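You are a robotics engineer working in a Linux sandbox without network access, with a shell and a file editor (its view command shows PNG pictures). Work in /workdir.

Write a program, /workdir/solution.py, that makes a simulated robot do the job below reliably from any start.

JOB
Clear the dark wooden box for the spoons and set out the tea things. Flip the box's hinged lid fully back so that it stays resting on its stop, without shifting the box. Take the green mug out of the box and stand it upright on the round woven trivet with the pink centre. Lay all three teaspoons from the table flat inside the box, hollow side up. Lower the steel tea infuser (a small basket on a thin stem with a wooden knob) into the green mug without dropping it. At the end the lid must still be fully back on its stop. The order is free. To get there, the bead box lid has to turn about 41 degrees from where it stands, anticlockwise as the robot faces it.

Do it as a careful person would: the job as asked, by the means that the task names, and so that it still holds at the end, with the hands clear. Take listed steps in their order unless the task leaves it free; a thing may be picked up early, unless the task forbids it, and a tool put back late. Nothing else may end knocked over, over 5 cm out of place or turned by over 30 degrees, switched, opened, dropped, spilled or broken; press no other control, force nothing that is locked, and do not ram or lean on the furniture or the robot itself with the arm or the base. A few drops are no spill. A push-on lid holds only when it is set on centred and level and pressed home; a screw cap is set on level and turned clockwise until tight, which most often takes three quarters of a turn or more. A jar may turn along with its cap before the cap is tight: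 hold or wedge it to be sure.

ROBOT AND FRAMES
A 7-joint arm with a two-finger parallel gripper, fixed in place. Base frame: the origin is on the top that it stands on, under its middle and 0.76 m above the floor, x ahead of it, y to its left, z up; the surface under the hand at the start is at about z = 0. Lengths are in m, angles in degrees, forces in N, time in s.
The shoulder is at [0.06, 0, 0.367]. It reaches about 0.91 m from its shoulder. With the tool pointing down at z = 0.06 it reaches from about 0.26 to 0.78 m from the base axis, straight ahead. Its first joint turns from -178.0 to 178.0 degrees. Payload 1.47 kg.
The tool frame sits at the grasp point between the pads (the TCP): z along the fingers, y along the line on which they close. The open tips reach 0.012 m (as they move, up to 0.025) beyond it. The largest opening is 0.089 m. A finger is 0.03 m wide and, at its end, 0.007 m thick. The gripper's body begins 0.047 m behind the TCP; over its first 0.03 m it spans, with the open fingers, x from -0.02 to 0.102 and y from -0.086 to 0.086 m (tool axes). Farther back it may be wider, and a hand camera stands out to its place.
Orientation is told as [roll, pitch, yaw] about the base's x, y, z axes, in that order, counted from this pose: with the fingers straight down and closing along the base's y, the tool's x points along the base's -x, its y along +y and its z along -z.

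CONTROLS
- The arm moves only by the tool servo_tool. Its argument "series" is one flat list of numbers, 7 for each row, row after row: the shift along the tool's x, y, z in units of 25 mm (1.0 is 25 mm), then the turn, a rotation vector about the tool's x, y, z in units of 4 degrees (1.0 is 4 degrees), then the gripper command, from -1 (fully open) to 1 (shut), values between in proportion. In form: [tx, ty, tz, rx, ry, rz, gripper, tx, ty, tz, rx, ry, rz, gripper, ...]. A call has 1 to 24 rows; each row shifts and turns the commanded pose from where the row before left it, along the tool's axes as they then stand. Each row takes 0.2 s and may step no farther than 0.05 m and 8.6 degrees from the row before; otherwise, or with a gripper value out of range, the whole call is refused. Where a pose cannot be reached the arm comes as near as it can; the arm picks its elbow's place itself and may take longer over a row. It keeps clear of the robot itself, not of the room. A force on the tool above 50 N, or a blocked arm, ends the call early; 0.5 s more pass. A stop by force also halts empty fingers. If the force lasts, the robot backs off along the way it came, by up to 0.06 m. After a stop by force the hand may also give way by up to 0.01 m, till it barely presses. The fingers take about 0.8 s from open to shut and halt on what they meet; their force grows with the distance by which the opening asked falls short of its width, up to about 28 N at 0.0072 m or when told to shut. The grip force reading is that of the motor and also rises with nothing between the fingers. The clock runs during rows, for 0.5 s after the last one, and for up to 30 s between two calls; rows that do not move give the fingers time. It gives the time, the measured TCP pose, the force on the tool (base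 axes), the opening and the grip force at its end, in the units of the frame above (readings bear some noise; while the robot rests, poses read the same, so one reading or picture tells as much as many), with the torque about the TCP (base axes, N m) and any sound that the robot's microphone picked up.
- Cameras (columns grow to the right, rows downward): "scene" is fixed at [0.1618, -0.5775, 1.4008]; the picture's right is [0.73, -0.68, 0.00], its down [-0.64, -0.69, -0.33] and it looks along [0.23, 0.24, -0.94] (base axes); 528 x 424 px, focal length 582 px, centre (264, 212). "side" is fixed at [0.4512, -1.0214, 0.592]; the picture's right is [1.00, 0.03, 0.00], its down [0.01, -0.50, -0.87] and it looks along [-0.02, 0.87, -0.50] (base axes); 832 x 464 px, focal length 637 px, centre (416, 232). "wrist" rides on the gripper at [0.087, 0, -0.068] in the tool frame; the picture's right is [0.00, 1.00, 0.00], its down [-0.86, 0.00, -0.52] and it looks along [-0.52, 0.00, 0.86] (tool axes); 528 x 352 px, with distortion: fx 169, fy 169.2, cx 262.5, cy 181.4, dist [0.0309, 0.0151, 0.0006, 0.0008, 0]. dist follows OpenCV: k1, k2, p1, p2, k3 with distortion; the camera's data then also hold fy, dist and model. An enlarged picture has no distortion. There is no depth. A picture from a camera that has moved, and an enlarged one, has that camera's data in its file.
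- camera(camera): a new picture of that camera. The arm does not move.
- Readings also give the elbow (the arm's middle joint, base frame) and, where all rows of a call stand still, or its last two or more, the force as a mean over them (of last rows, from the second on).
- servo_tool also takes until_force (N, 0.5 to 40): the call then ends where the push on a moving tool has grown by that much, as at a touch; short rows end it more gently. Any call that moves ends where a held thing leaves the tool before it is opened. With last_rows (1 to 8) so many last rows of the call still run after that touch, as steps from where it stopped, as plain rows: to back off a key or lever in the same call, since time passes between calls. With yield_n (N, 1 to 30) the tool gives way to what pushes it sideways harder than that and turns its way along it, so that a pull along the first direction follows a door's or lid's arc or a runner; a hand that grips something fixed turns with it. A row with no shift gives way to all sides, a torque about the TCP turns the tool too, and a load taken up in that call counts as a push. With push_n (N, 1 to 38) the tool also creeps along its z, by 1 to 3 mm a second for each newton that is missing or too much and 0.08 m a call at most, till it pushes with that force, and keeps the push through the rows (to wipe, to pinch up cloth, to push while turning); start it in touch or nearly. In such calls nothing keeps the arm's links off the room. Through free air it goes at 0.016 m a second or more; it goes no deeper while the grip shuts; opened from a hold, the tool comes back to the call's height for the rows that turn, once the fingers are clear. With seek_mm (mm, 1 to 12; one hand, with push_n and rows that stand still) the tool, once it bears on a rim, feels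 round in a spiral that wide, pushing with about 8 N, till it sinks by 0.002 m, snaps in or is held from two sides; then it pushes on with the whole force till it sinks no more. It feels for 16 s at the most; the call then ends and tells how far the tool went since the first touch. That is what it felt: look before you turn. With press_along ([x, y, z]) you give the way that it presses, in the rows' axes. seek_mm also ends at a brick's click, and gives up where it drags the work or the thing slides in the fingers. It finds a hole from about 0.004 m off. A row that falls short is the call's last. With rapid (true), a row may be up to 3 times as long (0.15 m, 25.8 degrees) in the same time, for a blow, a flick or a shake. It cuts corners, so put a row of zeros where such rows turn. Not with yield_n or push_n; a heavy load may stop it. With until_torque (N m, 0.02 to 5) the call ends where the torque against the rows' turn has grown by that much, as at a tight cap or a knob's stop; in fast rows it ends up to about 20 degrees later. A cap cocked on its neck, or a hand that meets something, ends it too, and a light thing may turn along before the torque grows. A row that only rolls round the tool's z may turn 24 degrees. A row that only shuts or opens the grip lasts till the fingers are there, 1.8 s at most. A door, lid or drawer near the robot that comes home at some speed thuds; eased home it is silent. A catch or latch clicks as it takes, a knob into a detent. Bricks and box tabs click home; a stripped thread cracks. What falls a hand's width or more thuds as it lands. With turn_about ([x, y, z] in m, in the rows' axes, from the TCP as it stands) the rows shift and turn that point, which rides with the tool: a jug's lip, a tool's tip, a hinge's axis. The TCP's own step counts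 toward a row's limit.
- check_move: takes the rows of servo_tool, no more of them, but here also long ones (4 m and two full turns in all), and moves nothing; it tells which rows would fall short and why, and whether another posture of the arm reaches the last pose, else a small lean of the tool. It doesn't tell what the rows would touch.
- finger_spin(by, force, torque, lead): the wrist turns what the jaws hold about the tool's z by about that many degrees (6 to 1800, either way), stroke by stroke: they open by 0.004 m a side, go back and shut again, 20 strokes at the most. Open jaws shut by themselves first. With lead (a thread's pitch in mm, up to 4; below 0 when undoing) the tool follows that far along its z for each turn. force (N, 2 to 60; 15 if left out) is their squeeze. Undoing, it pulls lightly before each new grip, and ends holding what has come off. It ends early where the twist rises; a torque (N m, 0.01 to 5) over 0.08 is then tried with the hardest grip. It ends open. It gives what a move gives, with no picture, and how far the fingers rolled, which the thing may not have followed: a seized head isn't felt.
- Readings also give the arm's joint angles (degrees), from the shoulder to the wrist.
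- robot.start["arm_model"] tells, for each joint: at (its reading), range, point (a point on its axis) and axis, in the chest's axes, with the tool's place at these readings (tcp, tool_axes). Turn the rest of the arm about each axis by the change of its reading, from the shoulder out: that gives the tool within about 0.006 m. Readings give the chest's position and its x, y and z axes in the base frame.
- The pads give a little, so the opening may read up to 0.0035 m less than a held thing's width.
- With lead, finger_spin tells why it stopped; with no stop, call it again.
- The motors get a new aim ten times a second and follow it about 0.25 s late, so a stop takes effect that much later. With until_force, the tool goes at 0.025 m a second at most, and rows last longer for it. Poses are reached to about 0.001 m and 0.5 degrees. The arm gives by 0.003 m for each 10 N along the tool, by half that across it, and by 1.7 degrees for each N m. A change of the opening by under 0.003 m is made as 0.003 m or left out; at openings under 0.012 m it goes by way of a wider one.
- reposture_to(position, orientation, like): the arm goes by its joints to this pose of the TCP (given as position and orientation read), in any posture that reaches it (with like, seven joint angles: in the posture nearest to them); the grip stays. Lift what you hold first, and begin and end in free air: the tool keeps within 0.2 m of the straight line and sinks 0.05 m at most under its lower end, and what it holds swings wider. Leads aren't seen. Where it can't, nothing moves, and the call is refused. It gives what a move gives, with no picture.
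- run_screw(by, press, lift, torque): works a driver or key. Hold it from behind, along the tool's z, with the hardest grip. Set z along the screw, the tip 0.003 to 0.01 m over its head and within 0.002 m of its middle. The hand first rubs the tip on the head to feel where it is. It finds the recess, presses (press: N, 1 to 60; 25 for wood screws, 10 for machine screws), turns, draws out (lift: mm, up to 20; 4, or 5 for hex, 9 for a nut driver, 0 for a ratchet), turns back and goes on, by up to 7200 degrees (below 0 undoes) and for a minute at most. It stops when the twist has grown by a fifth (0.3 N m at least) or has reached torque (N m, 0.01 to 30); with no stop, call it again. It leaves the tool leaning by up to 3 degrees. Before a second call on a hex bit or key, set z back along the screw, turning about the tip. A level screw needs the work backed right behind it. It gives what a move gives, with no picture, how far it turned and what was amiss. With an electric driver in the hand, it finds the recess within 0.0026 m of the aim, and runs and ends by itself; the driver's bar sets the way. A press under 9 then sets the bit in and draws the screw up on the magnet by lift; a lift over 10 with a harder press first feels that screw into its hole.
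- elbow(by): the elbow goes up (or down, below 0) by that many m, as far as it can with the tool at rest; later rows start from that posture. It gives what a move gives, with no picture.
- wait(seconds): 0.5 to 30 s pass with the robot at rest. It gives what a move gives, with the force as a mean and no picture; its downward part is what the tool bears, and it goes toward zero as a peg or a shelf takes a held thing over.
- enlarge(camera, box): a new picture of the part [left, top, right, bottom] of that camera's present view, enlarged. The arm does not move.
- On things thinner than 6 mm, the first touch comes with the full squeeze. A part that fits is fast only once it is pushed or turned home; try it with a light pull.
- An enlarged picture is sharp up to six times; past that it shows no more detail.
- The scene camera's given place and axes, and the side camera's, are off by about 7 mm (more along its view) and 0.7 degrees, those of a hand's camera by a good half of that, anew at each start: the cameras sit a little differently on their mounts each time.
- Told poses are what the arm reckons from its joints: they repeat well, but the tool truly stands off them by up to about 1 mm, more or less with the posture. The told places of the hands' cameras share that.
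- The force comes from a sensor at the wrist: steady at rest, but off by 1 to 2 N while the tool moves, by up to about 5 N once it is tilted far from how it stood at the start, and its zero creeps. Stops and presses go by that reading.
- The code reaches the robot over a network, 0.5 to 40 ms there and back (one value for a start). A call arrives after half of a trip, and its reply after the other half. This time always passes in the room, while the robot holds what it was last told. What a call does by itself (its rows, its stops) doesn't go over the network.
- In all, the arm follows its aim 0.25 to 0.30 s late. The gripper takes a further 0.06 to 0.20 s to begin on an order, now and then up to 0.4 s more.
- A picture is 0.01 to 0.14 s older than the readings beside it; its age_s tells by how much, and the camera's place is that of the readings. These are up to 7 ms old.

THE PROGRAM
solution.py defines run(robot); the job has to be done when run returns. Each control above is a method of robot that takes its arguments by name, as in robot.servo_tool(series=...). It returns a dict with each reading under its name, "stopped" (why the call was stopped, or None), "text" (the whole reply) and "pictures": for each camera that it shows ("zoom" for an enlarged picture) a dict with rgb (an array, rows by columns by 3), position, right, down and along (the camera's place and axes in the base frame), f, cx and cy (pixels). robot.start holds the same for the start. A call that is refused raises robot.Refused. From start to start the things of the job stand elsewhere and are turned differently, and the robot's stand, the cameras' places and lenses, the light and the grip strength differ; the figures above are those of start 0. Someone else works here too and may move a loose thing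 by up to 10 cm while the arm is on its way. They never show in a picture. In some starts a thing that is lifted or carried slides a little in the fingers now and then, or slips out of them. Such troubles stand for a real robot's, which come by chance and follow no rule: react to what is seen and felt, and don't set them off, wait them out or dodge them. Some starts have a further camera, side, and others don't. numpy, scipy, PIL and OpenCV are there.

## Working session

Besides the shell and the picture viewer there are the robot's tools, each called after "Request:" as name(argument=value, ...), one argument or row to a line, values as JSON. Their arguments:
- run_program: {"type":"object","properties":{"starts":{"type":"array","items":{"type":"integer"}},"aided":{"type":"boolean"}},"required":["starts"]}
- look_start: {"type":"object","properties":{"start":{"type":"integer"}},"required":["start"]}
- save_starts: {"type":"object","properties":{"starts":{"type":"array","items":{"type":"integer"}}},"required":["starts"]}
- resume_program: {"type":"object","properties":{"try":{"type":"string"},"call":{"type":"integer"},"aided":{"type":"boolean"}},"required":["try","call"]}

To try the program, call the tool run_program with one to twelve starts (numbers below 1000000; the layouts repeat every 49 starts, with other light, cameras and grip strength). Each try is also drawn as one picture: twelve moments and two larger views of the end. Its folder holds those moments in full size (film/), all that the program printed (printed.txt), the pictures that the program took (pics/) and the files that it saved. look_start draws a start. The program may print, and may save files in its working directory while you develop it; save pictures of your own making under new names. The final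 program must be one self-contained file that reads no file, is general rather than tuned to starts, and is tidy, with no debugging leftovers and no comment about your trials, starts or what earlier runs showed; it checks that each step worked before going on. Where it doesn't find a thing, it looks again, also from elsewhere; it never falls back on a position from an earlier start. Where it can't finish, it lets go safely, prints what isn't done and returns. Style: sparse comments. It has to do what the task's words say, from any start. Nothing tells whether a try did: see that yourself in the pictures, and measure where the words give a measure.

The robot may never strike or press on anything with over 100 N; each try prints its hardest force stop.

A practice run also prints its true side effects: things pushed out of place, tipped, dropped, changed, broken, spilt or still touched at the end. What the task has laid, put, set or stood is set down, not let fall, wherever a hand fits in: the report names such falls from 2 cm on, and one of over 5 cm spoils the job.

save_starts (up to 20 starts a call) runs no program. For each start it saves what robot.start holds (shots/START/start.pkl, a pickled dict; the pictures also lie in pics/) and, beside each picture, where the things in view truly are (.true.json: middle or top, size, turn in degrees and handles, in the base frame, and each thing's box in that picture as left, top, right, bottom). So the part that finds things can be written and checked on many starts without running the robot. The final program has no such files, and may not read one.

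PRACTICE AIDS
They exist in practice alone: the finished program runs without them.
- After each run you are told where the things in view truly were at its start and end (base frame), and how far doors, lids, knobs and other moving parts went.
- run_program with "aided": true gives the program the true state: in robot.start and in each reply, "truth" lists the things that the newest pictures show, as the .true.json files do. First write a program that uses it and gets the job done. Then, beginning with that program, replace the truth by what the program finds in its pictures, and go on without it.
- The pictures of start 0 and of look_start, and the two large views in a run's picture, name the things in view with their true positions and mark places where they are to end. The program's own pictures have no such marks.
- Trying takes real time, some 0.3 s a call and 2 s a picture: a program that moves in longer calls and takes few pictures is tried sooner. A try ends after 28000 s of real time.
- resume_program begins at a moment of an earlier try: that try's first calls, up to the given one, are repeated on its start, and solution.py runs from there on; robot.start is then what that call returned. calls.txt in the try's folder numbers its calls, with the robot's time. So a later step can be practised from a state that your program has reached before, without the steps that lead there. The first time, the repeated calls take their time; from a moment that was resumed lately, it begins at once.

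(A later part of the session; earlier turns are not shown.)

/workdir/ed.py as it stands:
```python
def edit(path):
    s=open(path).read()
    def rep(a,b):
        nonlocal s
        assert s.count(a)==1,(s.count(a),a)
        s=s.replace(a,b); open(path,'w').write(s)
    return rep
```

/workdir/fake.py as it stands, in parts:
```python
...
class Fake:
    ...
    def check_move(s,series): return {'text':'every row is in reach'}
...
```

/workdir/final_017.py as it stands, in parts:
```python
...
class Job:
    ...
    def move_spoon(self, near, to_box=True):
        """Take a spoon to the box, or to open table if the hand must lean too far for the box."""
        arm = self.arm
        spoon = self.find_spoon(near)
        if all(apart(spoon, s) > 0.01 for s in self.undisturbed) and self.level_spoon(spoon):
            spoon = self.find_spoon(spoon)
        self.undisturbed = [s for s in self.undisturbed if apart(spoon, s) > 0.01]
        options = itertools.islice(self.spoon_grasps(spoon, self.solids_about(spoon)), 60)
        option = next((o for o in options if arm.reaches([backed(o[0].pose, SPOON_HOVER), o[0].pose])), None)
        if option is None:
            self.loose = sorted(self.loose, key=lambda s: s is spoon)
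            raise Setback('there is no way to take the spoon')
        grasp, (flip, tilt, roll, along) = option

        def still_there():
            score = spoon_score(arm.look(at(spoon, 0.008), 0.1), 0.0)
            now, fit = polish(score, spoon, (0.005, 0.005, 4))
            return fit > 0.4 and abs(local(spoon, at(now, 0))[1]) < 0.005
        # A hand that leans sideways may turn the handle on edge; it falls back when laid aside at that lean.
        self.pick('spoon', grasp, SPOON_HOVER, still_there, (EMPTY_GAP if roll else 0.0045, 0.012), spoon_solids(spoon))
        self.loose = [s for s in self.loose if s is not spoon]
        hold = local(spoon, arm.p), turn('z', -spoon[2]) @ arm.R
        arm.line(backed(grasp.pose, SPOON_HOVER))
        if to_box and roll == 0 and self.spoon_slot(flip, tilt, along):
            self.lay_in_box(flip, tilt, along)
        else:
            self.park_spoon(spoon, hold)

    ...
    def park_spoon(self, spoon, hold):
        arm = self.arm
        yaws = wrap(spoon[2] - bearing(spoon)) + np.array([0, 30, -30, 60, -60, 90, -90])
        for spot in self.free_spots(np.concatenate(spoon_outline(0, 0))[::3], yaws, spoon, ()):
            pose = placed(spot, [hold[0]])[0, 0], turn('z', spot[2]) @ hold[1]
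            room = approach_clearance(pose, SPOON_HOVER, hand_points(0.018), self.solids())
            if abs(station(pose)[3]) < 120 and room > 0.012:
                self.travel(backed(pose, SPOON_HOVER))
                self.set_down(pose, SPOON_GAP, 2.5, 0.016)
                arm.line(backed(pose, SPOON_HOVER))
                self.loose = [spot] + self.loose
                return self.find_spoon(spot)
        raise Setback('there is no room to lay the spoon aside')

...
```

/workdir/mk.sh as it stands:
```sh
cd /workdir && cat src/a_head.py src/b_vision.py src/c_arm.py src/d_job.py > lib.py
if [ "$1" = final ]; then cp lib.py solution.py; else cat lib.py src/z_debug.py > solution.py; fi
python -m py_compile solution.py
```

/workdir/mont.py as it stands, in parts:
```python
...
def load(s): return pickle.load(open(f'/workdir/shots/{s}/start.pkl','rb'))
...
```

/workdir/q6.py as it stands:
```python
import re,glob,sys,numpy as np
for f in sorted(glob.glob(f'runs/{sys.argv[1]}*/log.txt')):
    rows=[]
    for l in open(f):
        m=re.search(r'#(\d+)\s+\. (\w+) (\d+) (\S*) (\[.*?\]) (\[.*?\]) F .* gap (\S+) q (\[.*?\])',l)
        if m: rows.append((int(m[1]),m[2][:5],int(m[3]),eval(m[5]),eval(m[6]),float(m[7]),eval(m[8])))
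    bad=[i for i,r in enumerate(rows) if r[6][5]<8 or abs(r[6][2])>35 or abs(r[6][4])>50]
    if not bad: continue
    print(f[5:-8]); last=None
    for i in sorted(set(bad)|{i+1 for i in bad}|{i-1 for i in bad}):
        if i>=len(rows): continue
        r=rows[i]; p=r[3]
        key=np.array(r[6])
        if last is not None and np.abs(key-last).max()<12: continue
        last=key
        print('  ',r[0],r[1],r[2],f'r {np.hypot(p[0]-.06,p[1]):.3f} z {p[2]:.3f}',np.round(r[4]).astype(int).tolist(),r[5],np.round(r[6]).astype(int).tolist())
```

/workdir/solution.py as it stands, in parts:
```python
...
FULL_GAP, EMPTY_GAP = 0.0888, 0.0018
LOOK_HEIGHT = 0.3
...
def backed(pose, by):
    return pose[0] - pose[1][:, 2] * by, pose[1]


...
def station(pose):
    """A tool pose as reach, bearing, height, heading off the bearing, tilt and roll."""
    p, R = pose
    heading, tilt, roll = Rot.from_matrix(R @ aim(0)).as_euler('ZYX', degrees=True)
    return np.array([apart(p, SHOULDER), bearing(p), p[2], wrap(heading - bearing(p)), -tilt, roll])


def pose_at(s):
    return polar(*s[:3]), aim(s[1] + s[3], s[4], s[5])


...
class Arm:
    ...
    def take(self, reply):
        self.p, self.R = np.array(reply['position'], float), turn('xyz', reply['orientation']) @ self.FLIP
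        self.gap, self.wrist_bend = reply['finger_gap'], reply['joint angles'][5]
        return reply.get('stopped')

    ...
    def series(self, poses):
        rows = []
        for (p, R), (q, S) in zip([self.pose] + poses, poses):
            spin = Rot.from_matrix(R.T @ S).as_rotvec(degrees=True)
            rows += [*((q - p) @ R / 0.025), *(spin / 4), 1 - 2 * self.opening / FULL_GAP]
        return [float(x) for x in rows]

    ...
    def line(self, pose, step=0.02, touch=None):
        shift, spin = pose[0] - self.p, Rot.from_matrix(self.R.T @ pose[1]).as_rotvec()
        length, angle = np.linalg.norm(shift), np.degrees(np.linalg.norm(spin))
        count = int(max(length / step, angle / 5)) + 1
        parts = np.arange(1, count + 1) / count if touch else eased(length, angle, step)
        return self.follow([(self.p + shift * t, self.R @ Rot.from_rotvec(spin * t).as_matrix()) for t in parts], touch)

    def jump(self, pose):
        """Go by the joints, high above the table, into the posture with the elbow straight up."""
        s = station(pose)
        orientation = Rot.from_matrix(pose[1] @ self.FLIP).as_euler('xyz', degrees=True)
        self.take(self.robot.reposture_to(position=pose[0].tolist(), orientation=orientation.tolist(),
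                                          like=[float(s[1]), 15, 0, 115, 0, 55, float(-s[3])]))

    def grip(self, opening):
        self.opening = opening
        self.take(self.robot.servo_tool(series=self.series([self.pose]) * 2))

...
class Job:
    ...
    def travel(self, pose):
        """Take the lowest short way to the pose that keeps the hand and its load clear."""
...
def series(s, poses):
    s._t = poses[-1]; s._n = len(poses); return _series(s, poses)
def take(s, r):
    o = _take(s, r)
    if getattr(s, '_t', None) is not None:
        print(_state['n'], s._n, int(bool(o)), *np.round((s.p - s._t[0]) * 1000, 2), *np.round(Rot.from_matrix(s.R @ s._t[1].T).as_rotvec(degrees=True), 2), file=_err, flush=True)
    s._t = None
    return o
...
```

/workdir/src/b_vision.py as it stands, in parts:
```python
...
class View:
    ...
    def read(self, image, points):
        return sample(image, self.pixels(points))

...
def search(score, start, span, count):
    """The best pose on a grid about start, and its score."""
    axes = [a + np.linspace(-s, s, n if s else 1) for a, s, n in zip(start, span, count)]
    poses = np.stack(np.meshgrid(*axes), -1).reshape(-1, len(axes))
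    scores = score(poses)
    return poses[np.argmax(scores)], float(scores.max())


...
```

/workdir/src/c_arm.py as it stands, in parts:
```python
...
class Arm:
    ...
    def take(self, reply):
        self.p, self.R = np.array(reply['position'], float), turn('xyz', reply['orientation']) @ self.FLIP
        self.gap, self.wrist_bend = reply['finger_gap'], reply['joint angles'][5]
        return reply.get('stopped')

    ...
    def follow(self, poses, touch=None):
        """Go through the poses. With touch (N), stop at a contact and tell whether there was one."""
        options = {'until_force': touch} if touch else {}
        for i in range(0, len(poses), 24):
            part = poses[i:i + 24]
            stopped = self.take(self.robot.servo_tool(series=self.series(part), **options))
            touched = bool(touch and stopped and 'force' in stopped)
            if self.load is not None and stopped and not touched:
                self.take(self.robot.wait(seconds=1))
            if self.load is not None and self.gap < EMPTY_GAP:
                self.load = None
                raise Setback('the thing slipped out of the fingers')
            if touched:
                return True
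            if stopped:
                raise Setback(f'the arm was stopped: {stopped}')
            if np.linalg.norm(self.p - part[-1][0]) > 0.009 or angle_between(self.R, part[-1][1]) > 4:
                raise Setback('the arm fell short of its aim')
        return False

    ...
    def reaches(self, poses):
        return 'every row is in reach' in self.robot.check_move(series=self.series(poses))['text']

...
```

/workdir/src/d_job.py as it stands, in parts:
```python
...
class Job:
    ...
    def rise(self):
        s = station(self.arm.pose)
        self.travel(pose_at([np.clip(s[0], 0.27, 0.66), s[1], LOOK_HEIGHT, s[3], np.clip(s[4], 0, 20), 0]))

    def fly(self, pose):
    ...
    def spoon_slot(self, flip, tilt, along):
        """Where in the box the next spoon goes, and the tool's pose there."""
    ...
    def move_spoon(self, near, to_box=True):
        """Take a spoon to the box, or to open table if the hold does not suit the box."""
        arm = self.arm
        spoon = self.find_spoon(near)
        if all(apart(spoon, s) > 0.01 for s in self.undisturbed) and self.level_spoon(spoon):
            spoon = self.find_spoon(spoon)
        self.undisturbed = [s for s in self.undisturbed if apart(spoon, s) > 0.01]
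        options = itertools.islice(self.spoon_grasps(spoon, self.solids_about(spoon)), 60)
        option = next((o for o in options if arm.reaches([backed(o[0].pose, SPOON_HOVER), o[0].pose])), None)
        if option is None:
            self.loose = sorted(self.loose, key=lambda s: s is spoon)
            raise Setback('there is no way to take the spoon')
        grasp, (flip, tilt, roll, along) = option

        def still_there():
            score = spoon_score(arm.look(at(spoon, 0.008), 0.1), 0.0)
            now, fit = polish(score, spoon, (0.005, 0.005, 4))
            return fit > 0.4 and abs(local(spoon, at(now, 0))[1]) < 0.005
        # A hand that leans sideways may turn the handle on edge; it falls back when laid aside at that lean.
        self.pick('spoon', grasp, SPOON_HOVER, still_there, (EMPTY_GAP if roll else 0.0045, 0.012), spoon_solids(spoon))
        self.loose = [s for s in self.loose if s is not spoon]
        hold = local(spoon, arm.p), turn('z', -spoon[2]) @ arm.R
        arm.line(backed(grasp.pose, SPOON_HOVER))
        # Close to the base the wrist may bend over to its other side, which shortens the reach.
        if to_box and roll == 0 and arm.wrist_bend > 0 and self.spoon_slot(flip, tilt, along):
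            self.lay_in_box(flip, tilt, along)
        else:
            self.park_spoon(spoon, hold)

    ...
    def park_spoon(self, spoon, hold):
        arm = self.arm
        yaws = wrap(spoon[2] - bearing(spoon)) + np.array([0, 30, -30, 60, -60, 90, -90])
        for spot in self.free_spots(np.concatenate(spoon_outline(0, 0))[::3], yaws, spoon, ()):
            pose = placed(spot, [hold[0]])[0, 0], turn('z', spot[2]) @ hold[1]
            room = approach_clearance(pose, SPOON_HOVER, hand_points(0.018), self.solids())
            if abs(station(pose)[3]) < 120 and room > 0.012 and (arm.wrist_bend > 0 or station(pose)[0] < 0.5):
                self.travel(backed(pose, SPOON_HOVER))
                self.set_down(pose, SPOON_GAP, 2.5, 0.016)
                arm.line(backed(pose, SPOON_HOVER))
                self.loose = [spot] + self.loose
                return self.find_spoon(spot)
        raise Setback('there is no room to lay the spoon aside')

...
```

```bash
cd /workdir && python - <<'E'
import pickle
s=pickle.load(open('shots/0/start.pkl','rb'))
print(s['arm_model'])
E
python q6.py 016 | head -80
```

```text
{'at': [72.72, -49.59, -45.75, 127.27, -33.07, 91.76, -142.05], 'range': [[-175.0, 175.0], [-116.0, 118.0], [-175.0, 175.0], [-3.0, 181.0], [-175.0, 175.0], [-95.0, 178.0], [-175.0, 175.0]], 'point': [[0.06, 0.0, 0.0], [0.06, 0.0, 0.0], [-0.0063, -0.213, 0.19], [0.0367, -0.2015, 0.2178], [0.3311, -0.0256, 0.2931], [0.3311, -0.0256, 0.2931], [0.391, 0.0212, 0.1961]], 'axis': [[0.0, 0.0, 1.0], [-0.9549, 0.297, 0.0], [-0.2261, -0.7271, 0.6482], [-0.5284, 0.6506, 0.5455], [0.7882, 0.6147, 0.0303], [-0.615, 0.7886, 0.0001], [-0.0003, -0.0001, -1.0]], 'slides': [False, False, False, False, False, False, False], 'tcp': [0.391, 0.0211, 0.0463], 'tool_axes': [[-1.0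, -0.0001, 0.0003], [-0.0001, 1.0, -0.0001], [-0.0003, -0.0001, -1.0]]}
016_start0
   80 servo 8 r 0.271 z 0.107 [0, 0, 82] 0.03 [-45, -5, -27, 169, -9, 15, 35]
   82 servo 15 r 0.272 z 0.033 [0, 0, 81] 0.0296 [-67, 20, 6, 164, 34, -4, 4]
   87 servo 7 r 0.271 z 0.107 [0, 0, 81] 0.0067 [-37, -5, -36, 169, -12, 16, 38]
   88 servo 23 r 0.635 z 0.114 [3, 0, 135] 0.0067 [-34, 48, -13, 84, 9, 49, -4]
   105 servo 8 r 0.297 z 0.106 [0, 0, 137] 0.03 [-33, 0, 0, 164, 0, 16, 10]
   107 servo 15 r 0.297 z 0.033 [0, 0, 136] 0.03 [-33, 20, 0, 161, 0, -1, 10]
   112 servo 7 r 0.295 z 0.106 [0, 0, 137] 0.0067 [-32, -1, 0, 165, 0, 16, 10]
   167 servo 5 r 0.493 z 0.278 [0, 34, 113] 0.0155 [17, 2, -13, 128, -46, 47, 103]
   168 servo 20 r 0.493 z 0.178 [0, 34, 113] 0.0155 [17, 15, -15, 131, -55, 35, 116]
016_start1
   79 servo 8 r 0.371 z 0.107 [0, 0, -167] 0.0296 [-7, 10, -2, 149, 1, 21, -22]
   81 servo 15 r 0.371 z 0.034 [0, 0, -167] 0.0296 [-8, 25, 0, 147, 2, 8, -23]
   86 servo 7 r 0.371 z 0.107 [0, 0, -167] 0.0067 [-7, 10, -2, 150, 1, 21, -22]
   104 servo 17 r 0.243 z 0.106 [0, 0, -96] 0.0304 [22, -10, -20, 174, -13, 15, -70]
   106 servo 15 r 0.243 z 0.033 [0, 0, -96] 0.0304 [1, 18, 12, 169, 26, -8, -98]
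   111 servo 7 r 0.243 z 0.107 [0, 0, -96] 0.0067 [27, -10, -27, 174, -16, 16, -69]
016_start21
   103 servo 10 r 0.357 z 0.060 [0, 0, 145] 0.0211 [-6, 18, 1, 151, -1, 10, 31]
   139 servo 10 r 0.242 z 0.108 [0, 0, 119] 0.0304 [-25, -10, 10, 174, 6, 16, 41]
   141 servo 15 r 0.242 z 0.032 [0, 0, 119] 0.0304 [-14, 18, -8, 170, -18, -9, 58]
   146 servo 7 r 0.243 z 0.107 [0, 0, 119] 0.0064 [-33, -10, 21, 174, 13, 15, 36]
   164 servo 8 r 0.281 z 0.106 [0, 0, -154] 0.0304 [16, -3, -2, 167, 0, 16, -12]
   166 servo 15 r 0.281 z 0.034 [0, 0, -154] 0.0304 [14, 19, 1, 164, 3, -3, -15]
   171 servo 7 r 0.280 z 0.107 [0, 0, -154] 0.0069 [17, -3, -3, 167, -2, 16, -11]
   198 servo 2 r 0.807 z 0.160 [0, 37, -157] 0.0148 [28, 61, -7, 68, 15, 14, -9]
   199 servo 24 r 0.563 z 0.291 [0, 37, 178] 0.0148 [122, 27, -76, 125, -9, 25, 63]
   200 servo 11 r 0.448 z 0.298 [0, 37, 166] 0.0148 [164, 33, -101, 136, -6, 42, 81]
   202 servo 5 r 0.473 z 0.279 [0, 38, 166] 0.0148 [150, 31, -94, 136, -9, 34, 79]
   203 servo 20 r 0.474 z 0.179 [1, 37, 166] 0.0148 [130, 37, -71, 139, -6, 20, 85]
   206 servo 6 r 0.454 z 0.226 [0, 38, 166] 0.0456 [148, 34, -85, 140, -7, 30, 86]
   207 servo 4 r 0.454 z 0.300 [0, 20, 166] 0.0456 [163, 18, -108, 131, -1, 48, 70]
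   209 repos 0 r 0.476 z 0.300 [0, 0, -134] 0.0888 [42, 3, 4, 118, 0, 59, 0]
016_start23
   79 servo 14 r 0.276 z 0.107 [0, 0, -129] 0.0305 [4, -4, -15, 168, -4, 16, -58]
   81 servo 15 r 0.277 z 0.034 [0, 0, -129] 0.0305 [-10, 19, 4, 164, 15, -4, -73]
   86 servo 7 r 0.276 z 0.107 [0, 0, -129] 0.0067 [4, -4, -16, 168, -3, 16, -59]
   106 servo 15 r 0.377 z 0.033 [0, 0, -174] 0.0295 [18, 26, 1, 146, -1, 8, 14]
016_start24
   80 servo 2 r 0.270 z 0.300 [0, 0, 96] 0.03 [-52, -45, -28, 155, -21, 68, 19]
   81 servo 8 r 0.223 z 0.107 [0, 0, 110] 0.03 [-53, -16, -45, 176, -38, 18, 9]
   83 servo 15 r 0.224 z 0.033 [0, 0, 110] 0.03 [-104, 23, 34, 168, 62, -14, -64]
   88 servo 7 r 0.223 z 0.107 [0, 0, 111] 0.0068 [-145, 24, 75, 155, 127, -29, -132]
   89 servo 24 r 0.535 z 0.114 [3, 0, 135] 0.0068 [-70, 72, 61, 68, 117, -73, -145]
   97 servo 8 r 0.536 z 0.300 [0, 0, 135] 0.0127 [-66, 63, 69, 49, 123, -93, -156]
   99 repos 0 r 0.509 z 0.300 [0, 0, 135] 0.0883 [-44, 9, -4, 111, 1, 60, -3]
   107 servo 8 r 0.201 z 0.107 [0, 0, 176] 0.03 [0, -20, -32, 181, -32, 19, 4]
   109 servo 15 r 0.204 z 0.032 [0, 0, 176] 0.03 [-4, 19, -21, 176, -24, -16, 3]
   114 servo 7 r 0.202 z 0.107 [0, 0, 176] 0.0065 [-1, -19, -32, 181, -33, 18, 5]
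   115 servo 21 r 0.538 z 0.113 [-4, 0, 135] 0.0065 [-10, 38, -35, 111, 38, 43, -22]
   122 servo 8 r 0.537 z 0.299 [0, 0, 135] 0.0127 [1, 20, -48, 104, 16, 64, -7]
   124 repos 0 r 0.509 z 0.300 [0, 0, 135] 0.0887 [-43, 9, -5, 111, 1, 60, -3]
016_start25
   79 servo 15 r 0.200 z 0.107 [0, 0, -117] 0.0304 [23, -20, -35, 181, -37, 19, -38]
   81 servo 15 r 0.201 z 0.034 [0, 0, -117] 0.0304 [13, 18, -16, 177, -19, -15, -46]
   86 servo 7 r 0.201 z 0.107 [0, 0, -117] 0.0084 [24, -20, -36, 181, -38, 19, -38]
   87 servo 23 r 0.645 z 0.114 [3, 0, -180] 0.0084 [28, 55, -33, 79, 29, 55, -11]
   94 servo 7 r 0.645 z 0.300 [0, 0, -180] 0.0128 [26, 42, -35, 68, 23, 76, -8]
   96 repos 0 r 0.593 z 0.300 [0, 0, 180] 0.0889 [2, 25, 0, 88, 0, 67, 2]
   104 servo 8 r 0.306 z 0.107 [0, 0, -168] 0.0304 [19, 1, 3, 162, 1, 17, 10]
   106 servo 15 r 0.307 z 0.034 [0, 0, -168] 0.0304 [22, 21, -1, 159, -4, 0, 14]
   111 servo 7 r 0.306 z 0.107 [0, 0, -169] 0.0068 [18, 1, 4, 162, -1, 17, 12]
   162 servo 2 r 0.805 z 0.158 [0, 37, -159] 0.0147 [26, 61, -7, 68, 16, 15, -10]
   163 servo 24 r 0.560 z 0.291 [0, 37, 172] 0.0147 [121, 29, -75, 123, -8, 30, 68]
   164 servo 8 r 0.487 z 0.297 [-1, 36, 162] 0.0147 [147, 31, -91, 130, -6, 41, 81]
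   166 servo 5 r 0.513 z 0.277 [-1, 36, 163] 0.0147 [132, 30, -83, 129, -7, 34, 76]
   167 servo 20 r 0.512 z 0.176 [0, 37, 162] 0.0147 [117, 39, -65, 132, -2, 20, 80]
   170 servo 6 r 0.492 z 0.224 [0, 37, 162] 0.0451 [132, 35, -76, 133, -4, 30, 82]
   171 servo 4 r 0.493 z 0.300 [0, 20, 163] 0.0451 [137, 16, -86, 123, -4, 48, 71]
   173 repos 0 r 0.516 z 0.300 [0, 0, -138] 0.0889 [43, 10, 0, 109, 0, 61, 0]
016_start26
   79 servo 8 r 0.230 z 0.107 [0, 0, -164] 0.0301 [-2, -12, -6, 177, -4, 15, -19]
   81 servo 15 r 0.231 z 0.033 [0, 0, -164] 0.0301 [-10, 18, 7, 172, 11, -10, -30]
   86 servo 7 r 0.230 z 0.107 [0, 0, -164] 0.0067 [1, -12, -10, 177, -7, 15, -18]
016_start3
   104 servo 14 r 0.275 z 0.106 [0, 0, 107] 0.0299 [-22, -4, 14, 168, 4, 15, 62]
   106 servo 15 r 0.276 z 0.033 [0, 0, 106] 0.0299 [-10, 19, -3, 164, -17, -4, 78]
   112 servo 5 r 0.275 z 0.085 [0, 0, 107] 0.0299 [-24, 3, 14, 168, -5, 9, 68]
   119 servo 2 r 0.274 z 0.300 [0, 0, 172] 0.0205 [-8, -39, -1, 155, 0, 64, 0]
   120 servo 15 r 0.216 z 0.060 [0, 0, 113] 0.0205 [-22, 6, -3, 177, -2, -3, 44]Exception ignored on flushing sys.stdout:
BrokenPipeError: [Errno 32] Broken pipe
```

```bash
cd /workdir && cat exp2.py | head -40; echo ------; cat runs/021_start143/printed.txt | head -30; echo -----; cat runs/020_start143/printed.txt | head -30; echo ----; cat runs/019_start143/printed.txt | head -30; sed -n 100,110p runs/022_start171/calls.txt
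```

```text
def run(robot):
    job = Job(robot); arm = job.arm
    out = open('exp.txt', 'w', buffering=1)
    def truth():
        T = robot.camera(camera='wrist')['truth']
        return [q for q in T if q['name'] == 'teaspoon'], T
    S = {}
    for b in (20, -6, -34):
        job.fly(pose_at([0.4, b, 0.3, 0, 0, 0]))
        sp, T = truth()
        for q in sp: S[tuple(np.round(q['centre'][:2], 2))] = q
        for q in T:
            if q['name'] == 'bead box': job.box = np.array([*q.get('centre', q.get('top'))[:2], q['yaw']])
            if q['name'] == 'filled tea infuser': job.infuser = at(q['centre'], 0)
    S = [q for q in S.values() if apart(q['centre'], SHOULDER) > 0.25]
    S.sort(key=lambda q: -min(s.distance(np.array(q['centre'])) for s in job.solids()))
    seed = int(abs(S[0]['centre'][0]) * 1000) % 2
    # along, roll, tip height (None: two stages down to touch)
    trials = [(0.004, 0, 0.0015), (0.004, 8, None), (0.004, -15, None), (0.004, 20, None), (0.004, -25, None), (-0.008, -8, None), (-0.008, 15, None), (0.004, -20, None), (0.004, 25, None),
              (-0.008, 0, 0.005), (0.004, 0, 0.007), (-0.008, 0, 0.007)]
    k = 0
    for along, roll, tip in trials:
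        while k < len(S) and S[k]['tilt'] > 30: k += 1
        if k == len(S): break
        q = S[k]; spoon = np.array([*q['centre'][:2], q['yaw']])
        heading = min((spoon[2], spoon[2] + 180), key=lambda h: abs(wrap(h - bearing(spoon))))
        try:
            pose = handle_grasp(spoon, 0, along, heading, 0, roll, 0.02)
            low = (pose[0] + hand_points(0.02) @ pose[1].T)[:, 2].min()
            pose = backed(pose, ((tip or 0.002) - low) / -pose[1][2, 2])
            arm.grip(0.02); job.travel(backed(pose, 0.04)); arm.line(pose, 0.01)
            if tip is None:
                arm.grip(0.012); t = arm.line(backed(pose, -0.008), 0.001, touch=2)
            p0 = arm.p.copy()
            arm.grip(0); g0 = arm.gap; p1 = arm.p.copy()
            arm.line(backed((p0, pose[1]), 0.012)); g1 = arm.gap
            arm.take(robot.wait(seconds=8)); g2 = arm.gap
            held = min(truth()[0], key=lambda s: apart(s['centre'], spoon))
            arm.line((p0, pose[1]), 0.002, touch=2.5); arm.grip(0.013); arm.line(backed(pose, 0.09))
------
None None 0.33 0.3 it found no way there; nothing moved
None None 0.42 0.3 it found no way there; nothing moved
None None 0.42 0.4 it found no way there; nothing moved
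None None 0.3 0.2 it found no way there; nothing moved
219.6 [0.2304, 0.1147, 0.1609] [0.1, 0.5, 159.8] 0.0068 [-56.3, 24.0, 106.1, 156.0, 139.9, -38.1, -75.1] None
0.20573947117653432 0.16 0.33 0.3 it found no way there; nothing moved
0.20573947117653432 0.16 0.42 0.3 it found no way there; nothing moved
0.20573947117653432 0.16 0.42 0.4 it found no way there; nothing moved
0.20573947117653432 0.16 0.3 0.2 it found no way there; nothing moved
221.2 [0.2307, 0.1147, 0.2189] [0.1, -0.3, 159.9] 0.0068 [-66.9, 33.4, 120.2, 152.4, 143.4, -52.4, -77.4] None
0.20573947117653432 0.22 0.33 0.3 it found no way there; nothing moved
0.20573947117653432 0.22 0.42 0.3 it found no way there; nothing moved
0.20573947117653432 0.22 0.42 0.4 it found no way there; nothing moved
0.20573947117653432 0.22 0.3 0.2 it found no way there; nothing moved
223.7 [0.3344, 0.1833, 0.2196] [-0.1, 0.0, 159.9] 0.0068 [-30.8, 33.4, 83.2, 127.0, 138.9, -56.2, -83.0] None
0.33 0.22 0.33 0.3 it found no way there; nothing moved
0.33 0.22 0.42 0.3 it found no way there; nothing moved
0.33 0.22 0.42 0.4 it found no way there; nothing moved
0.33 0.22 0.3 0.2 it found no way there; nothing moved
225.6 [0.3339, 0.1843, 0.3016] [-0.1, 0.0, 159.9] 0.0068 [-39.4, 31.1, 95.2, 119.7, 146.1, -67.3, -88.8] None
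0.33 0.3 0.33 0.3 it found no way there; nothing moved
0.33 0.3 0.42 0.3 it found no way there; nothing moved
0.33 0.3 0.42 0.4 it found no way there; nothing moved
0.33 0.3 0.3 0.2 it found no way there; nothing moved
227.5 [0.4092, 0.2342, 0.2991] [0.1, -0.1, 159.4] 0.0068 [-14.9, 42.2, 77.1, 97.8, 137.6, -75.6, -88.7] None
0.42 0.3 0.33 0.3 it found no way there; nothing moved
0.42 0.3 0.42 0.3 it found no way there; nothing moved
0.42 0.3 0.42 0.4 it found no way there; nothing moved
0.42 0.3 0.3 0.2 it found no way there; nothing moved
-----
218.3 [0.2308, 0.1147, 0.1069] [-0.3, -0.1, 159.8] 0.0068 [-31.1, 20.6, 79.9, 158.5, 129.4, -26.4, -64.3] None
  spoon [0.0014 0.0003 0.0179] 0.20000000000000284 2
220.7 [0.2303, 0.1147, 0.2199] [-0.2, 0.0, 159.8] 0.0068 [-67.8, 33.6, 121.2, 152.7, 143.4, -52.2, -77.2] None
  spoon [0.0009 0.0005 0.0179] 0.19999999999999574 2
225.6 [0.6273, 0.0887, 0.1681] [-0.1, 0.5, 177.6] 0.0068 [-4.6, 82.3, 78.5, 33.8, 103.6, -89.7, -149.2] None
Traceback (most recent call last):
  File "solution.py", line 1427, in run
    arm.follow(sweep([station(arm.pose), station((np.array([0.678, 0.062, 0.16]), aim(0)))], 0.03))
    ~~~~~~~~~~^^^^^^^^^^^^^^^^^^^^^^^^^^^^^^^^^^^^^^^^^^^^^^^^^^^^^^^^^^^^^^^^^^^^^^^^^^^^^^^^^^^^^
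  File "solution.py", line 671, in follow
    raise Setback('the arm fell short of its aim')
<run_path>.Setback: the arm fell short of its aim
----
clock: 226.0
position: [0.6306, 0.0624, 0.16]
orientation: [0.0, 0.1, 174.9]
force: [-0.6, 0.3, -1.3]
wrist_torque: [-0.02, -0.08, 0.02]
finger_gap: 0.0068
grasp_force: 27.0
joint angles: [-3.2, 81.5, 66.7, 26.6, 114.6, -87.4, -153.8]
elbow: [0.3551, 0.0318, 0.39]
out of reach, approached as far as the arm can: row 2 (row 2: the arm is stretched; short by 0.006 m and 1.0 degrees)
joints allow a turn about the tool's z of: [330.0, -20.0]
chest position: [-0.0, -0.0001, 0.3669]
chest axes: [[1.0, -0.0002, -0.0001], [0.0002, 1.0, 0.0], [0.0001, 0.0, 1.0]]
100 157.2 s servo_tool
101 157.3 s enlarge
102 160.9 s servo_tool
103 162.2 s servo_tool
104 163.6 s servo_tool
105 164.9 s servo_tool
106 166.2 s servo_tool
107 168.4 s servo_tool
108 170.0 s servo_tool
109 171.4 s servo_tool
110 173.0 s servo_tool
```

```bash
cd /workdir && cat > exp3.py <<'E'
def run(robot):
    job = Job(robot); arm = job.arm; arm.opening = 0.0
    def show(tag, r=None):
        r = r or robot.wait(seconds=0.5)
        arm.take(r)
        print(tag, r['position'], r['orientation'], r['finger_gap'], r['force'], np.round(r['joint angles']).astype(int).tolist(), r['elbow'], r.get('stopped'))
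    show('start')
    p0 = arm.pose
    arm.line(backed(p0, 0.008)); show('up8')
    r = robot.elbow(by=0.05); show('elbow', r); print(r['text'][-300:])
    for h in (0.02, 0.04, 0.06, 0.08):
        arm.line(backed(p0, h)); show(f'up{h}')
E
sh mk.sh final; cat exp3.py >> solution.py
```

```text
(no output)
```

Request:
resume_program(
  try="022_start171",
  call=106,
  aided=true,
)

```text
start 171: the program crashed; ended at 166 s after 0 calls; force stops 0; side effects: teaspoon is still touched; picture: runs/023_start171/film.png
truly, at the start (base frame, m): bead box lid middle [0.498, -0.35, 0.124], turned to 58.6 degrees (shut 0.0, open 100.0); mug middle [0.476, -0.37, 0.054], turned -45.0 degrees; round weaving middle [0.476, -0.001, 0.021], turned -45.0 degrees; teaspoon middle [0.337, -0.479, 0.007], turned 124.0 degrees; bead box top [0.474, -0.374, 0.006], turned -45.0 degrees; teaspoon middle [0.082, -0.222, 0.007], turned 110.0 degrees; teaspoon middle [0.255, -0.066, 0.007], turned 177.0 degrees; filled tea infuser middle [0.8, -0.128, 0.07], turned -77.0 degrees; coral yarn ball middle [0.623, -0.025, 0.056], turned -45.0 degrees; ten-centimetre embroidery hoop middle [0.535, -0.094, 0.005], turned 114.0 degrees; ten-centimetre embroidery hoop outer ring middle [0.539, -0.092, 0.005], turned 114.0 degrees; cream mug middle [0.477, 0.15, 0.061], turned -45.0 degrees; tea bag tag middle [0.438, 0.153, 0.063], turned to 1.2 degrees (shut -35.0, open 35.0); short speckled yarn middle [0.358, 0.044, 0.005]; long speckled yarn middle [0.351, 0.053, 0.006]; amber jar candle middle [0.605, 0.08, 0.044], turned -56.0 degrees
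truly, at the end (base frame, m): bead box lid middle [0.537, -0.311, 0.132], turned to 100.0 degrees (shut 0.0, open 100.0); mug middle [0.497, -0.004, 0.071], turned -36.0 degrees; round weaving middle [0.477, 0.0, 0.019], turned -46.0 degrees; teaspoon middle [0.337, -0.479, 0.007], turned 124.0 degrees; bead box top [0.474, -0.374, 0.006], turned -45.0 degrees; teaspoon middle [0.083, -0.222, 0.007], turned 111.0 degrees; teaspoon middle [0.255, -0.066, 0.007], turned 177.0 degrees; filled tea infuser middle [0.8, -0.128, 0.07], turned -77.0 degrees; tapestry needle middle [0.303, 0.001, 0.001], turned -135.0 degrees; thick speckled yarn middle [0.329, 0.039, 0.007]; slate yarn middle [0.341, 0.044, 0.003]; charcoal yarn middle [0.345, 0.048, 0.004]; short speckled yarn middle [0.359, 0.042, 0.005]; long speckled yarn middle [0.355, 0.049, 0.007]; blue-grey yarn middle [0.335, 0.072, 0.005]; bead box middle [0.474, -0.374, 0.028], turned -45.0 degrees
truly, parts that move: bead box lid turns from 0 (shut) to 100 (open) degrees: 58.6 at the start, 58.6 to 100 on the way, 100 at the end; tea bag tag turns from -35 (shut) to 35 (open) degrees: 1.2 at the start, -0.4 to 1.2 on the way, -0.4 at the end; count key slides from 0 (shut) to 3 (open) mm: -0 at the start, -0 to -0 on the way, -0 at the end; pattern book cover turns from 0 (shut) to 175 (open) degrees: -0 at the start, -0 to -0 on the way, -0 at the end; small spray bottle trigger turns from 0 (shut) to 20 (open) degrees: -0 at the start, -0 to -0 on the way, -0 at the end
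Traceback (most recent call last):
  File "solution.py", line 1401, in run
    job = Job(robot); arm = job.arm; arm.opening = 0.0
  File "solution.py", line 738, in __init__
    self.arm = Arm(robot)
               ~~~^^^^^^^
  File "solution.py", line 630, in __init__
    self.lens = robot.start['pictures']['wrist']
                ~~~~~~~~~~~~~~~~~~~~~~~^^^^^^^^^
KeyError: 'wrist'
```

```bash
cd /workdir && sed -i "s/^    job = Job(robot); arm = job.arm; arm.opening = 0.0/    robot.start['pictures'] = robot.camera(camera='wrist')['pictures']\n    job = Job(robot); arm = job.arm; arm.opening = 0.0/" exp3.py && sh mk.sh final; cat exp3.py >> solution.py
```

```text
(no output)
```

Request:
resume_program(
  try="022_start171",
  call=106,
  aided=true,
)

```text
start 171: the program ran to its end; ended at 179 s after 13 calls; force stops 0; side effects: teaspoon is still touched; picture: runs/024_start171/film.png
truly, at the start (base frame, m): bead box lid middle [0.498, -0.35, 0.124], turned to 58.6 degrees (shut 0.0, open 100.0); mug middle [0.476, -0.37, 0.054], turned -45.0 degrees; round weaving middle [0.476, -0.001, 0.021], turned -45.0 degrees; teaspoon middle [0.337, -0.479, 0.007], turned 124.0 degrees; bead box top [0.474, -0.374, 0.006], turned -45.0 degrees; teaspoon middle [0.082, -0.222, 0.007], turned 110.0 degrees; teaspoon middle [0.255, -0.066, 0.007], turned 177.0 degrees; filled tea infuser middle [0.8, -0.128, 0.07], turned -77.0 degrees; coral yarn ball middle [0.623, -0.025, 0.056], turned -45.0 degrees; ten-centimetre embroidery hoop middle [0.535, -0.094, 0.005], turned 114.0 degrees; ten-centimetre embroidery hoop outer ring middle [0.539, -0.092, 0.005], turned 114.0 degrees; cream mug middle [0.477, 0.15, 0.061], turned -45.0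 degrees; tea bag tag middle [0.438, 0.153, 0.063], turned to 1.2 degrees (shut -35.0, open 35.0); short speckled yarn middle [0.358, 0.044, 0.005]; long speckled yarn middle [0.351, 0.053, 0.006]; amber jar candle middle [0.605, 0.08, 0.044], turned -56.0 degrees
truly, at the end (base frame, m): bead box lid middle [0.537, -0.311, 0.132], turned to 100.0 degrees (shut 0.0, open 100.0); mug middle [0.497, -0.004, 0.071], turned -36.0 degrees; round weaving middle [0.477, 0.0, 0.019], turned -46.0 degrees; teaspoon middle [0.337, -0.479, 0.007], turned 124.0 degrees; bead box top [0.474, -0.374, 0.006], turned -45.0 degrees; teaspoon middle [0.082, -0.222, 0.087], turned 111.0 degrees; teaspoon middle [0.255, -0.066, 0.007], turned 177.0 degrees; filled tea infuser middle [0.8, -0.128, 0.07], turned -77.0 degrees; tapestry needle middle [0.303, 0.001, 0.001], turned -135.0 degrees; thick speckled yarn middle [0.329, 0.039, 0.007]; slate yarn middle [0.341, 0.044, 0.003]; charcoal yarn middle [0.345, 0.048, 0.004]; short speckled yarn middle [0.359, 0.042, 0.005]; long speckled yarn middle [0.355, 0.049, 0.007]; blue-grey yarn middle [0.335, 0.072, 0.005]; bead box middle [0.474, -0.374, 0.028], turned -45.0 degrees
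truly, parts that move: bead box lid turns from 0 (shut) to 100 (open) degrees: 58.6 at the start, 58.6 to 100 on the way, 100 at the end; tea bag tag turns from -35 (shut) to 35 (open) degrees: 1.2 at the start, 1.2 to 1.2 on the way, 1.2 at the end
start [0.0819, -0.2204, 0.0253] [-0.4, 0.0, 111.0] 0.0067 [-0.1, -0.2, 0.0] [-104, 24, 30, 170, 46, -16, -52] [0.048, -0.162, 0.6158] None
up8 [0.082, -0.221, 0.0332] [-0.4, 0.0, 111.0] 0.0067 [-0.1, -0.1, -0.1] [-101, 20, 29, 170, 48, -12, -53] [0.056, -0.1469, 0.626] None
elbow [0.0821, -0.2204, 0.0327] [-0.2, 0.0, 111.5] 0.0067 [0.0, -0.1, -0.2] [-92, 18, 12, 174, 18, -11, -29] [0.067, -0.139, 0.6301] None
0.02, 0.0]
finger_gap: 0.0067
grasp_force: 27.6
joint angles: [-91.5, 17.8, 12.0, 173.5, 17.7, -11.4, -29.0]
elbow: [0.067, -0.139, 0.6301]
out of reach, approached as far as the arm can: row 1
chest position: [-0.0001, -0.0001, 0.3671]
chest axes: [[1.0, 0.0, 0.0], [0.0, 1.0, 0.0], [0.0, 0.0, 1.0]]
up0.02 [0.0809, -0.2207, 0.0456] [-0.2, 0.0, 110.8] 0.0067 [0.0, -0.3, -0.4] [-91, 13, 12, 175, 18, -7, -29] [0.0691, -0.1141, 0.6422] None
up0.04 [0.0823, -0.2205, 0.0652] [-0.2, 0.0, 110.8] 0.0067 [0.1, -0.2, -0.2] [-83, 4, 5, 176, 20, 0, -28] [0.074, -0.0729, 0.6547] None
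up0.06 [0.0812, -0.2205, 0.0854] [-0.8, -0.1, 111.3] 0.0067 [-0.1, -0.3, -0.3] [-87, -5, 5, 178, 9, 8, -22] [0.0659, -0.0279, 0.6629] None
up0.08 [0.0814, -0.2207, 0.1054] [-0.6, 0.3, 110.9] 0.0067 [-0.2, -0.4, -0.7] [-88, -13, 6, 179, 8, 14, -21] [0.065, 0.0159, 0.664] None
```

```bash
cd /workdir && cat > exp3.py <<'E'
def run(robot):
    robot.start['pictures'] = robot.camera(camera='wrist')['pictures']
    job = Job(robot); arm = job.arm; arm.opening = 0.02
    def show(tag, r=None):
        r = r or robot.wait(seconds=0.5)
        arm.take(r)
        print(tag, r['position'], r['orientation'], r['finger_gap'], np.round(r['joint angles']).astype(int).tolist(), r['elbow'], r.get('stopped'))
    show('start')
    s = station(arm.pose); print(s.round(2))
    for off in (s[3], 0, -60, 60, -100):
        pose = pose_at([np.clip(s[0], 0.27, 0.66), s[1], LOOK_HEIGHT, off, 0, 0])
        print(off, robot.check_move(series=arm.series([pose]))['text'][:130].replace('\n', ' '))
    pose = pose_at([np.clip(s[0], 0.27, 0.66), s[1], LOOK_HEIGHT, 0, 0, 0])
    try: job.travel(pose)
    except Setback as e: print(e)
    show('rose')
    arm.grip(FULL_GAP)
    for t in ([s[0], s[1], 0.3, 0, 0, 0], [s[0], s[1], 0.4, 0, 0, 0], [0.45, s[1], 0.3, 0, 0, 0], [0.5, s[1], 0.4, 0, 0, 0]):
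        try:
            arm.jump(pose_at(t)); show('jumped'); break
        except robot.Refused as e: print(t, e)
E
sh mk.sh final; cat exp3.py >> solution.py
```

```text
(no output)
```

Request:
resume_program(
  try="022_start171",
  call=136,
  aided=true,
)

```text
start 171: the program ran to its end; ended at 232 s after 12 calls; force stops 0; side effects: none; picture: runs/025_start171/film.png
truly, at the start (base frame, m): bead box lid middle [0.498, -0.35, 0.124], turned to 58.6 degrees (shut 0.0, open 100.0); mug middle [0.476, -0.37, 0.054], turned -45.0 degrees; round weaving middle [0.476, -0.001, 0.021], turned -45.0 degrees; teaspoon middle [0.337, -0.479, 0.007], turned 124.0 degrees; bead box top [0.474, -0.374, 0.006], turned -45.0 degrees; teaspoon middle [0.082, -0.222, 0.007], turned 110.0 degrees; teaspoon middle [0.255, -0.066, 0.007], turned 177.0 degrees; filled tea infuser middle [0.8, -0.128, 0.07], turned -77.0 degrees; coral yarn ball middle [0.623, -0.025, 0.056], turned -45.0 degrees; ten-centimetre embroidery hoop middle [0.535, -0.094, 0.005], turned 114.0 degrees; ten-centimetre embroidery hoop outer ring middle [0.539, -0.092, 0.005], turned 114.0 degrees; cream mug middle [0.477, 0.15, 0.061], turned -45.0 degrees; tea bag tag middle [0.438, 0.153, 0.063], turned to 1.2 degrees (shut -35.0, open 35.0); short speckled yarn middle [0.358, 0.044, 0.005]; long speckled yarn middle [0.351, 0.053, 0.006]; amber jar candle middle [0.605, 0.08, 0.044], turned -56.0 degrees
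truly, at the end (base frame, m): bead box lid middle [0.537, -0.311, 0.132], turned to 100.0 degrees (shut 0.0, open 100.0); mug middle [0.497, -0.004, 0.071], turned -36.0 degrees; round weaving middle [0.477, 0.0, 0.019], turned -46.0 degrees; teaspoon middle [0.337, -0.479, 0.007], turned 124.0 degrees; bead box top [0.474, -0.374, 0.006], turned -45.0 degrees; teaspoon middle [0.236, -0.263, 0.007], turned -164.0 degrees; teaspoon middle [0.255, -0.066, 0.007], turned 177.0 degrees; filled tea infuser middle [0.8, -0.128, 0.07], turned -77.0 degrees; bead box middle [0.474, -0.374, 0.028], turned -45.0 degrees; thick speckled yarn middle [0.329, 0.039, 0.007]; slate yarn middle [0.341, 0.044, 0.003]; short speckled yarn middle [0.359, 0.042, 0.005]; charcoal yarn middle [0.345, 0.048, 0.004]; long speckled yarn middle [0.355, 0.049, 0.007]
truly, parts that move: bead box lid turns from 0 (shut) to 100 (open) degrees: 58.6 at the start, 58.6 to 100 on the way, 100 at the end; tea bag tag turns from -35 (shut) to 35 (open) degrees: 1.2 at the start, 1.2 to 1.2 on the way, 1.2 at the end
start [0.2355, -0.2606, 0.1968] [0.6, -0.2, -164.6] 0.0208 [-119, 86, 102, 139, 101, -95, -175] [-0.0381, -0.2789, 0.4011] None
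[  0.31 -56.04   0.2   71.44  -0.2   -0.6 ]
71.44186625254292 would fall short: row 1 (row 1: joint 6, 7 at its end (1 is at the shoulder); short by 0.081 m and 0.0 degrees; another posture of
0 every row is in reach
-60 every row is in reach
60 every row is in reach
-100 every row is in reach
rose [0.2361, -0.2609, 0.3] [0.2, -0.2, 124.4] 0.0208 [-128, 49, 106, 126, 132, -78, -126] [-0.0309, -0.198, 0.569] None
jumped [0.2354, -0.2608, 0.2999] [0.1, 0.0, 124.1] 0.0883 [-57, -29, 1, 149, 0, 60, 0] [0.007, 0.082, 0.648] None
```

```bash
cd /workdir && python - <<'E'
from ed import edit
rep=edit('src/c_arm.py')
rep("""        self.gap, self.wrist_bend = reply['finger_gap'], reply['joint angles'][5]
""","""        self.gap, self.joints = reply['finger_gap'], reply['joint angles']
""")
rep("""        options = {'until_force': touch} if touch else {}
        for i""","""        options = {'until_force': touch} if touch else {}
        # Low and close to the base the wrist is bent backward; it needs the elbow up to unbend the right way.
        if self.joints[5] < 0 and 15 < abs(self.joints[4]) < 90 and any(p[2] > self.p[2] + 0.02 for p, _ in poses):
            self.take(self.robot.elbow(by=0.05))
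        for i""")
rep=edit('src/d_job.py')
rep("""        # Close to the base the wrist may bend over to its other side, which shortens the reach.
        if to_box and roll == 0 and arm.wrist_bend > 0 and self.spoon_slot(flip, tilt, along):""","""        if to_box and roll == 0 and self.spoon_slot(flip, tilt, along):""")
rep("""room > 0.012 and (arm.wrist_bend > 0 or station(pose)[0] < 0.5):""","""room > 0.012:""")
rep("""        s = station(self.arm.pose)
        self.travel(pose_at([np.clip(s[0], 0.27, 0.66), s[1], LOOK_HEIGHT, s[3], np.clip(s[4], 0, 20), 0]))
""","""        reach, angle, _, off, tilt, _ = station(self.arm.pose)
        as_it_is, ahead = (pose_at([np.clip(reach, 0.27, 0.66), angle, LOOK_HEIGHT, heading, np.clip(tilt, 0, 20), 0])
                           for heading in (off, 0))
        self.travel(as_it_is if self.arm.reaches([as_it_is]) else ahead)
""")
E
diff <(cat src/a_head.py src/b_vision.py src/c_arm.py src/d_job.py) final_017.py
python - <<'E'
import re,glob,numpy as np
sc=[]
for f in sorted(glob.glob('/workdir/runs/01[2-6]*/log.txt')):
    L=open(f).read().split('\n')
    for i,l in enumerate(L):
        m=re.search(r'#(\d+)\s+= fit_box \[\[.*\] (\S+)\]',l)
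        if m and int(m[1])>45: sc.append((float(m[2]),f.split('/')[-2],int(m[1])))
a=np.array([s[0] for s in sc]); print(len(a),np.percentile(a,[0,1,5,10,25,50,75,100]).round(3)); print(sorted(sc)[:25])
E
```

```text
636c636
<         self.gap, self.joints = reply['finger_gap'], reply['joint angles']
---
>         self.gap = reply['finger_gap']
657,659d656
<         # Low and close to the base the wrist is bent backward; it needs the elbow up to unbend the right way.
<         if self.joints[5] < 0 and 15 < abs(self.joints[4]) < 90 and any(p[2] > self.p[2] + 0.02 for p, _ in poses):
<             self.take(self.robot.elbow(by=0.05))
837,840c834,835
<         reach, angle, _, off, tilt, _ = station(self.arm.pose)
<         as_it_is, ahead = (pose_at([np.clip(reach, 0.27, 0.66), angle, LOOK_HEIGHT, heading, np.clip(tilt, 0, 20), 0])
<                            for heading in (off, 0))
<         self.travel(as_it_is if self.arm.reaches([as_it_is]) else ahead)
---
>         s = station(self.arm.pose)
>         self.travel(pose_at([np.clip(s[0], 0.27, 0.66), s[1], LOOK_HEIGHT, s[3], np.clip(s[4], 0, 20), 0]))
1183c1178
<         """Take a spoon to the box, or to open table if the hold does not suit the box."""
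---
>         """Take a spoon to the box, or to open table if the hand must lean too far for the box."""
335 [0.318 0.371 0.402 0.422 0.449 0.474 0.496 0.545]
[(0.318, '013_start14', 133), (0.326, '013_start14', 135), (0.326, '013_start14', 137), (0.363, '013_start14', 147), (0.387, '013_start41', 50), (0.388, '014_start22', 135), (0.389, '013_start41', 56), (0.391, '014_start18', 96), (0.392, '014_start41', 109), (0.393, '013_start18', 86), (0.397, '014_start18', 86), (0.397, '014_start41', 50), (0.397, '014_start41', 226), (0.399, '014_start18', 121), (0.399, '014_start41', 56), (0.4, '014_start18', 56), (0.4, '016_start23', 50), (0.403, '016_start41', 125), (0.407, '014_start41', 86), (0.408, '014_start41', 119), (0.409, '013_start41', 86), (0.41, '016_start41', 186), (0.411, '013_start18', 56), (0.411, '014_start41', 96), (0.411, '016_start23', 56)]
```

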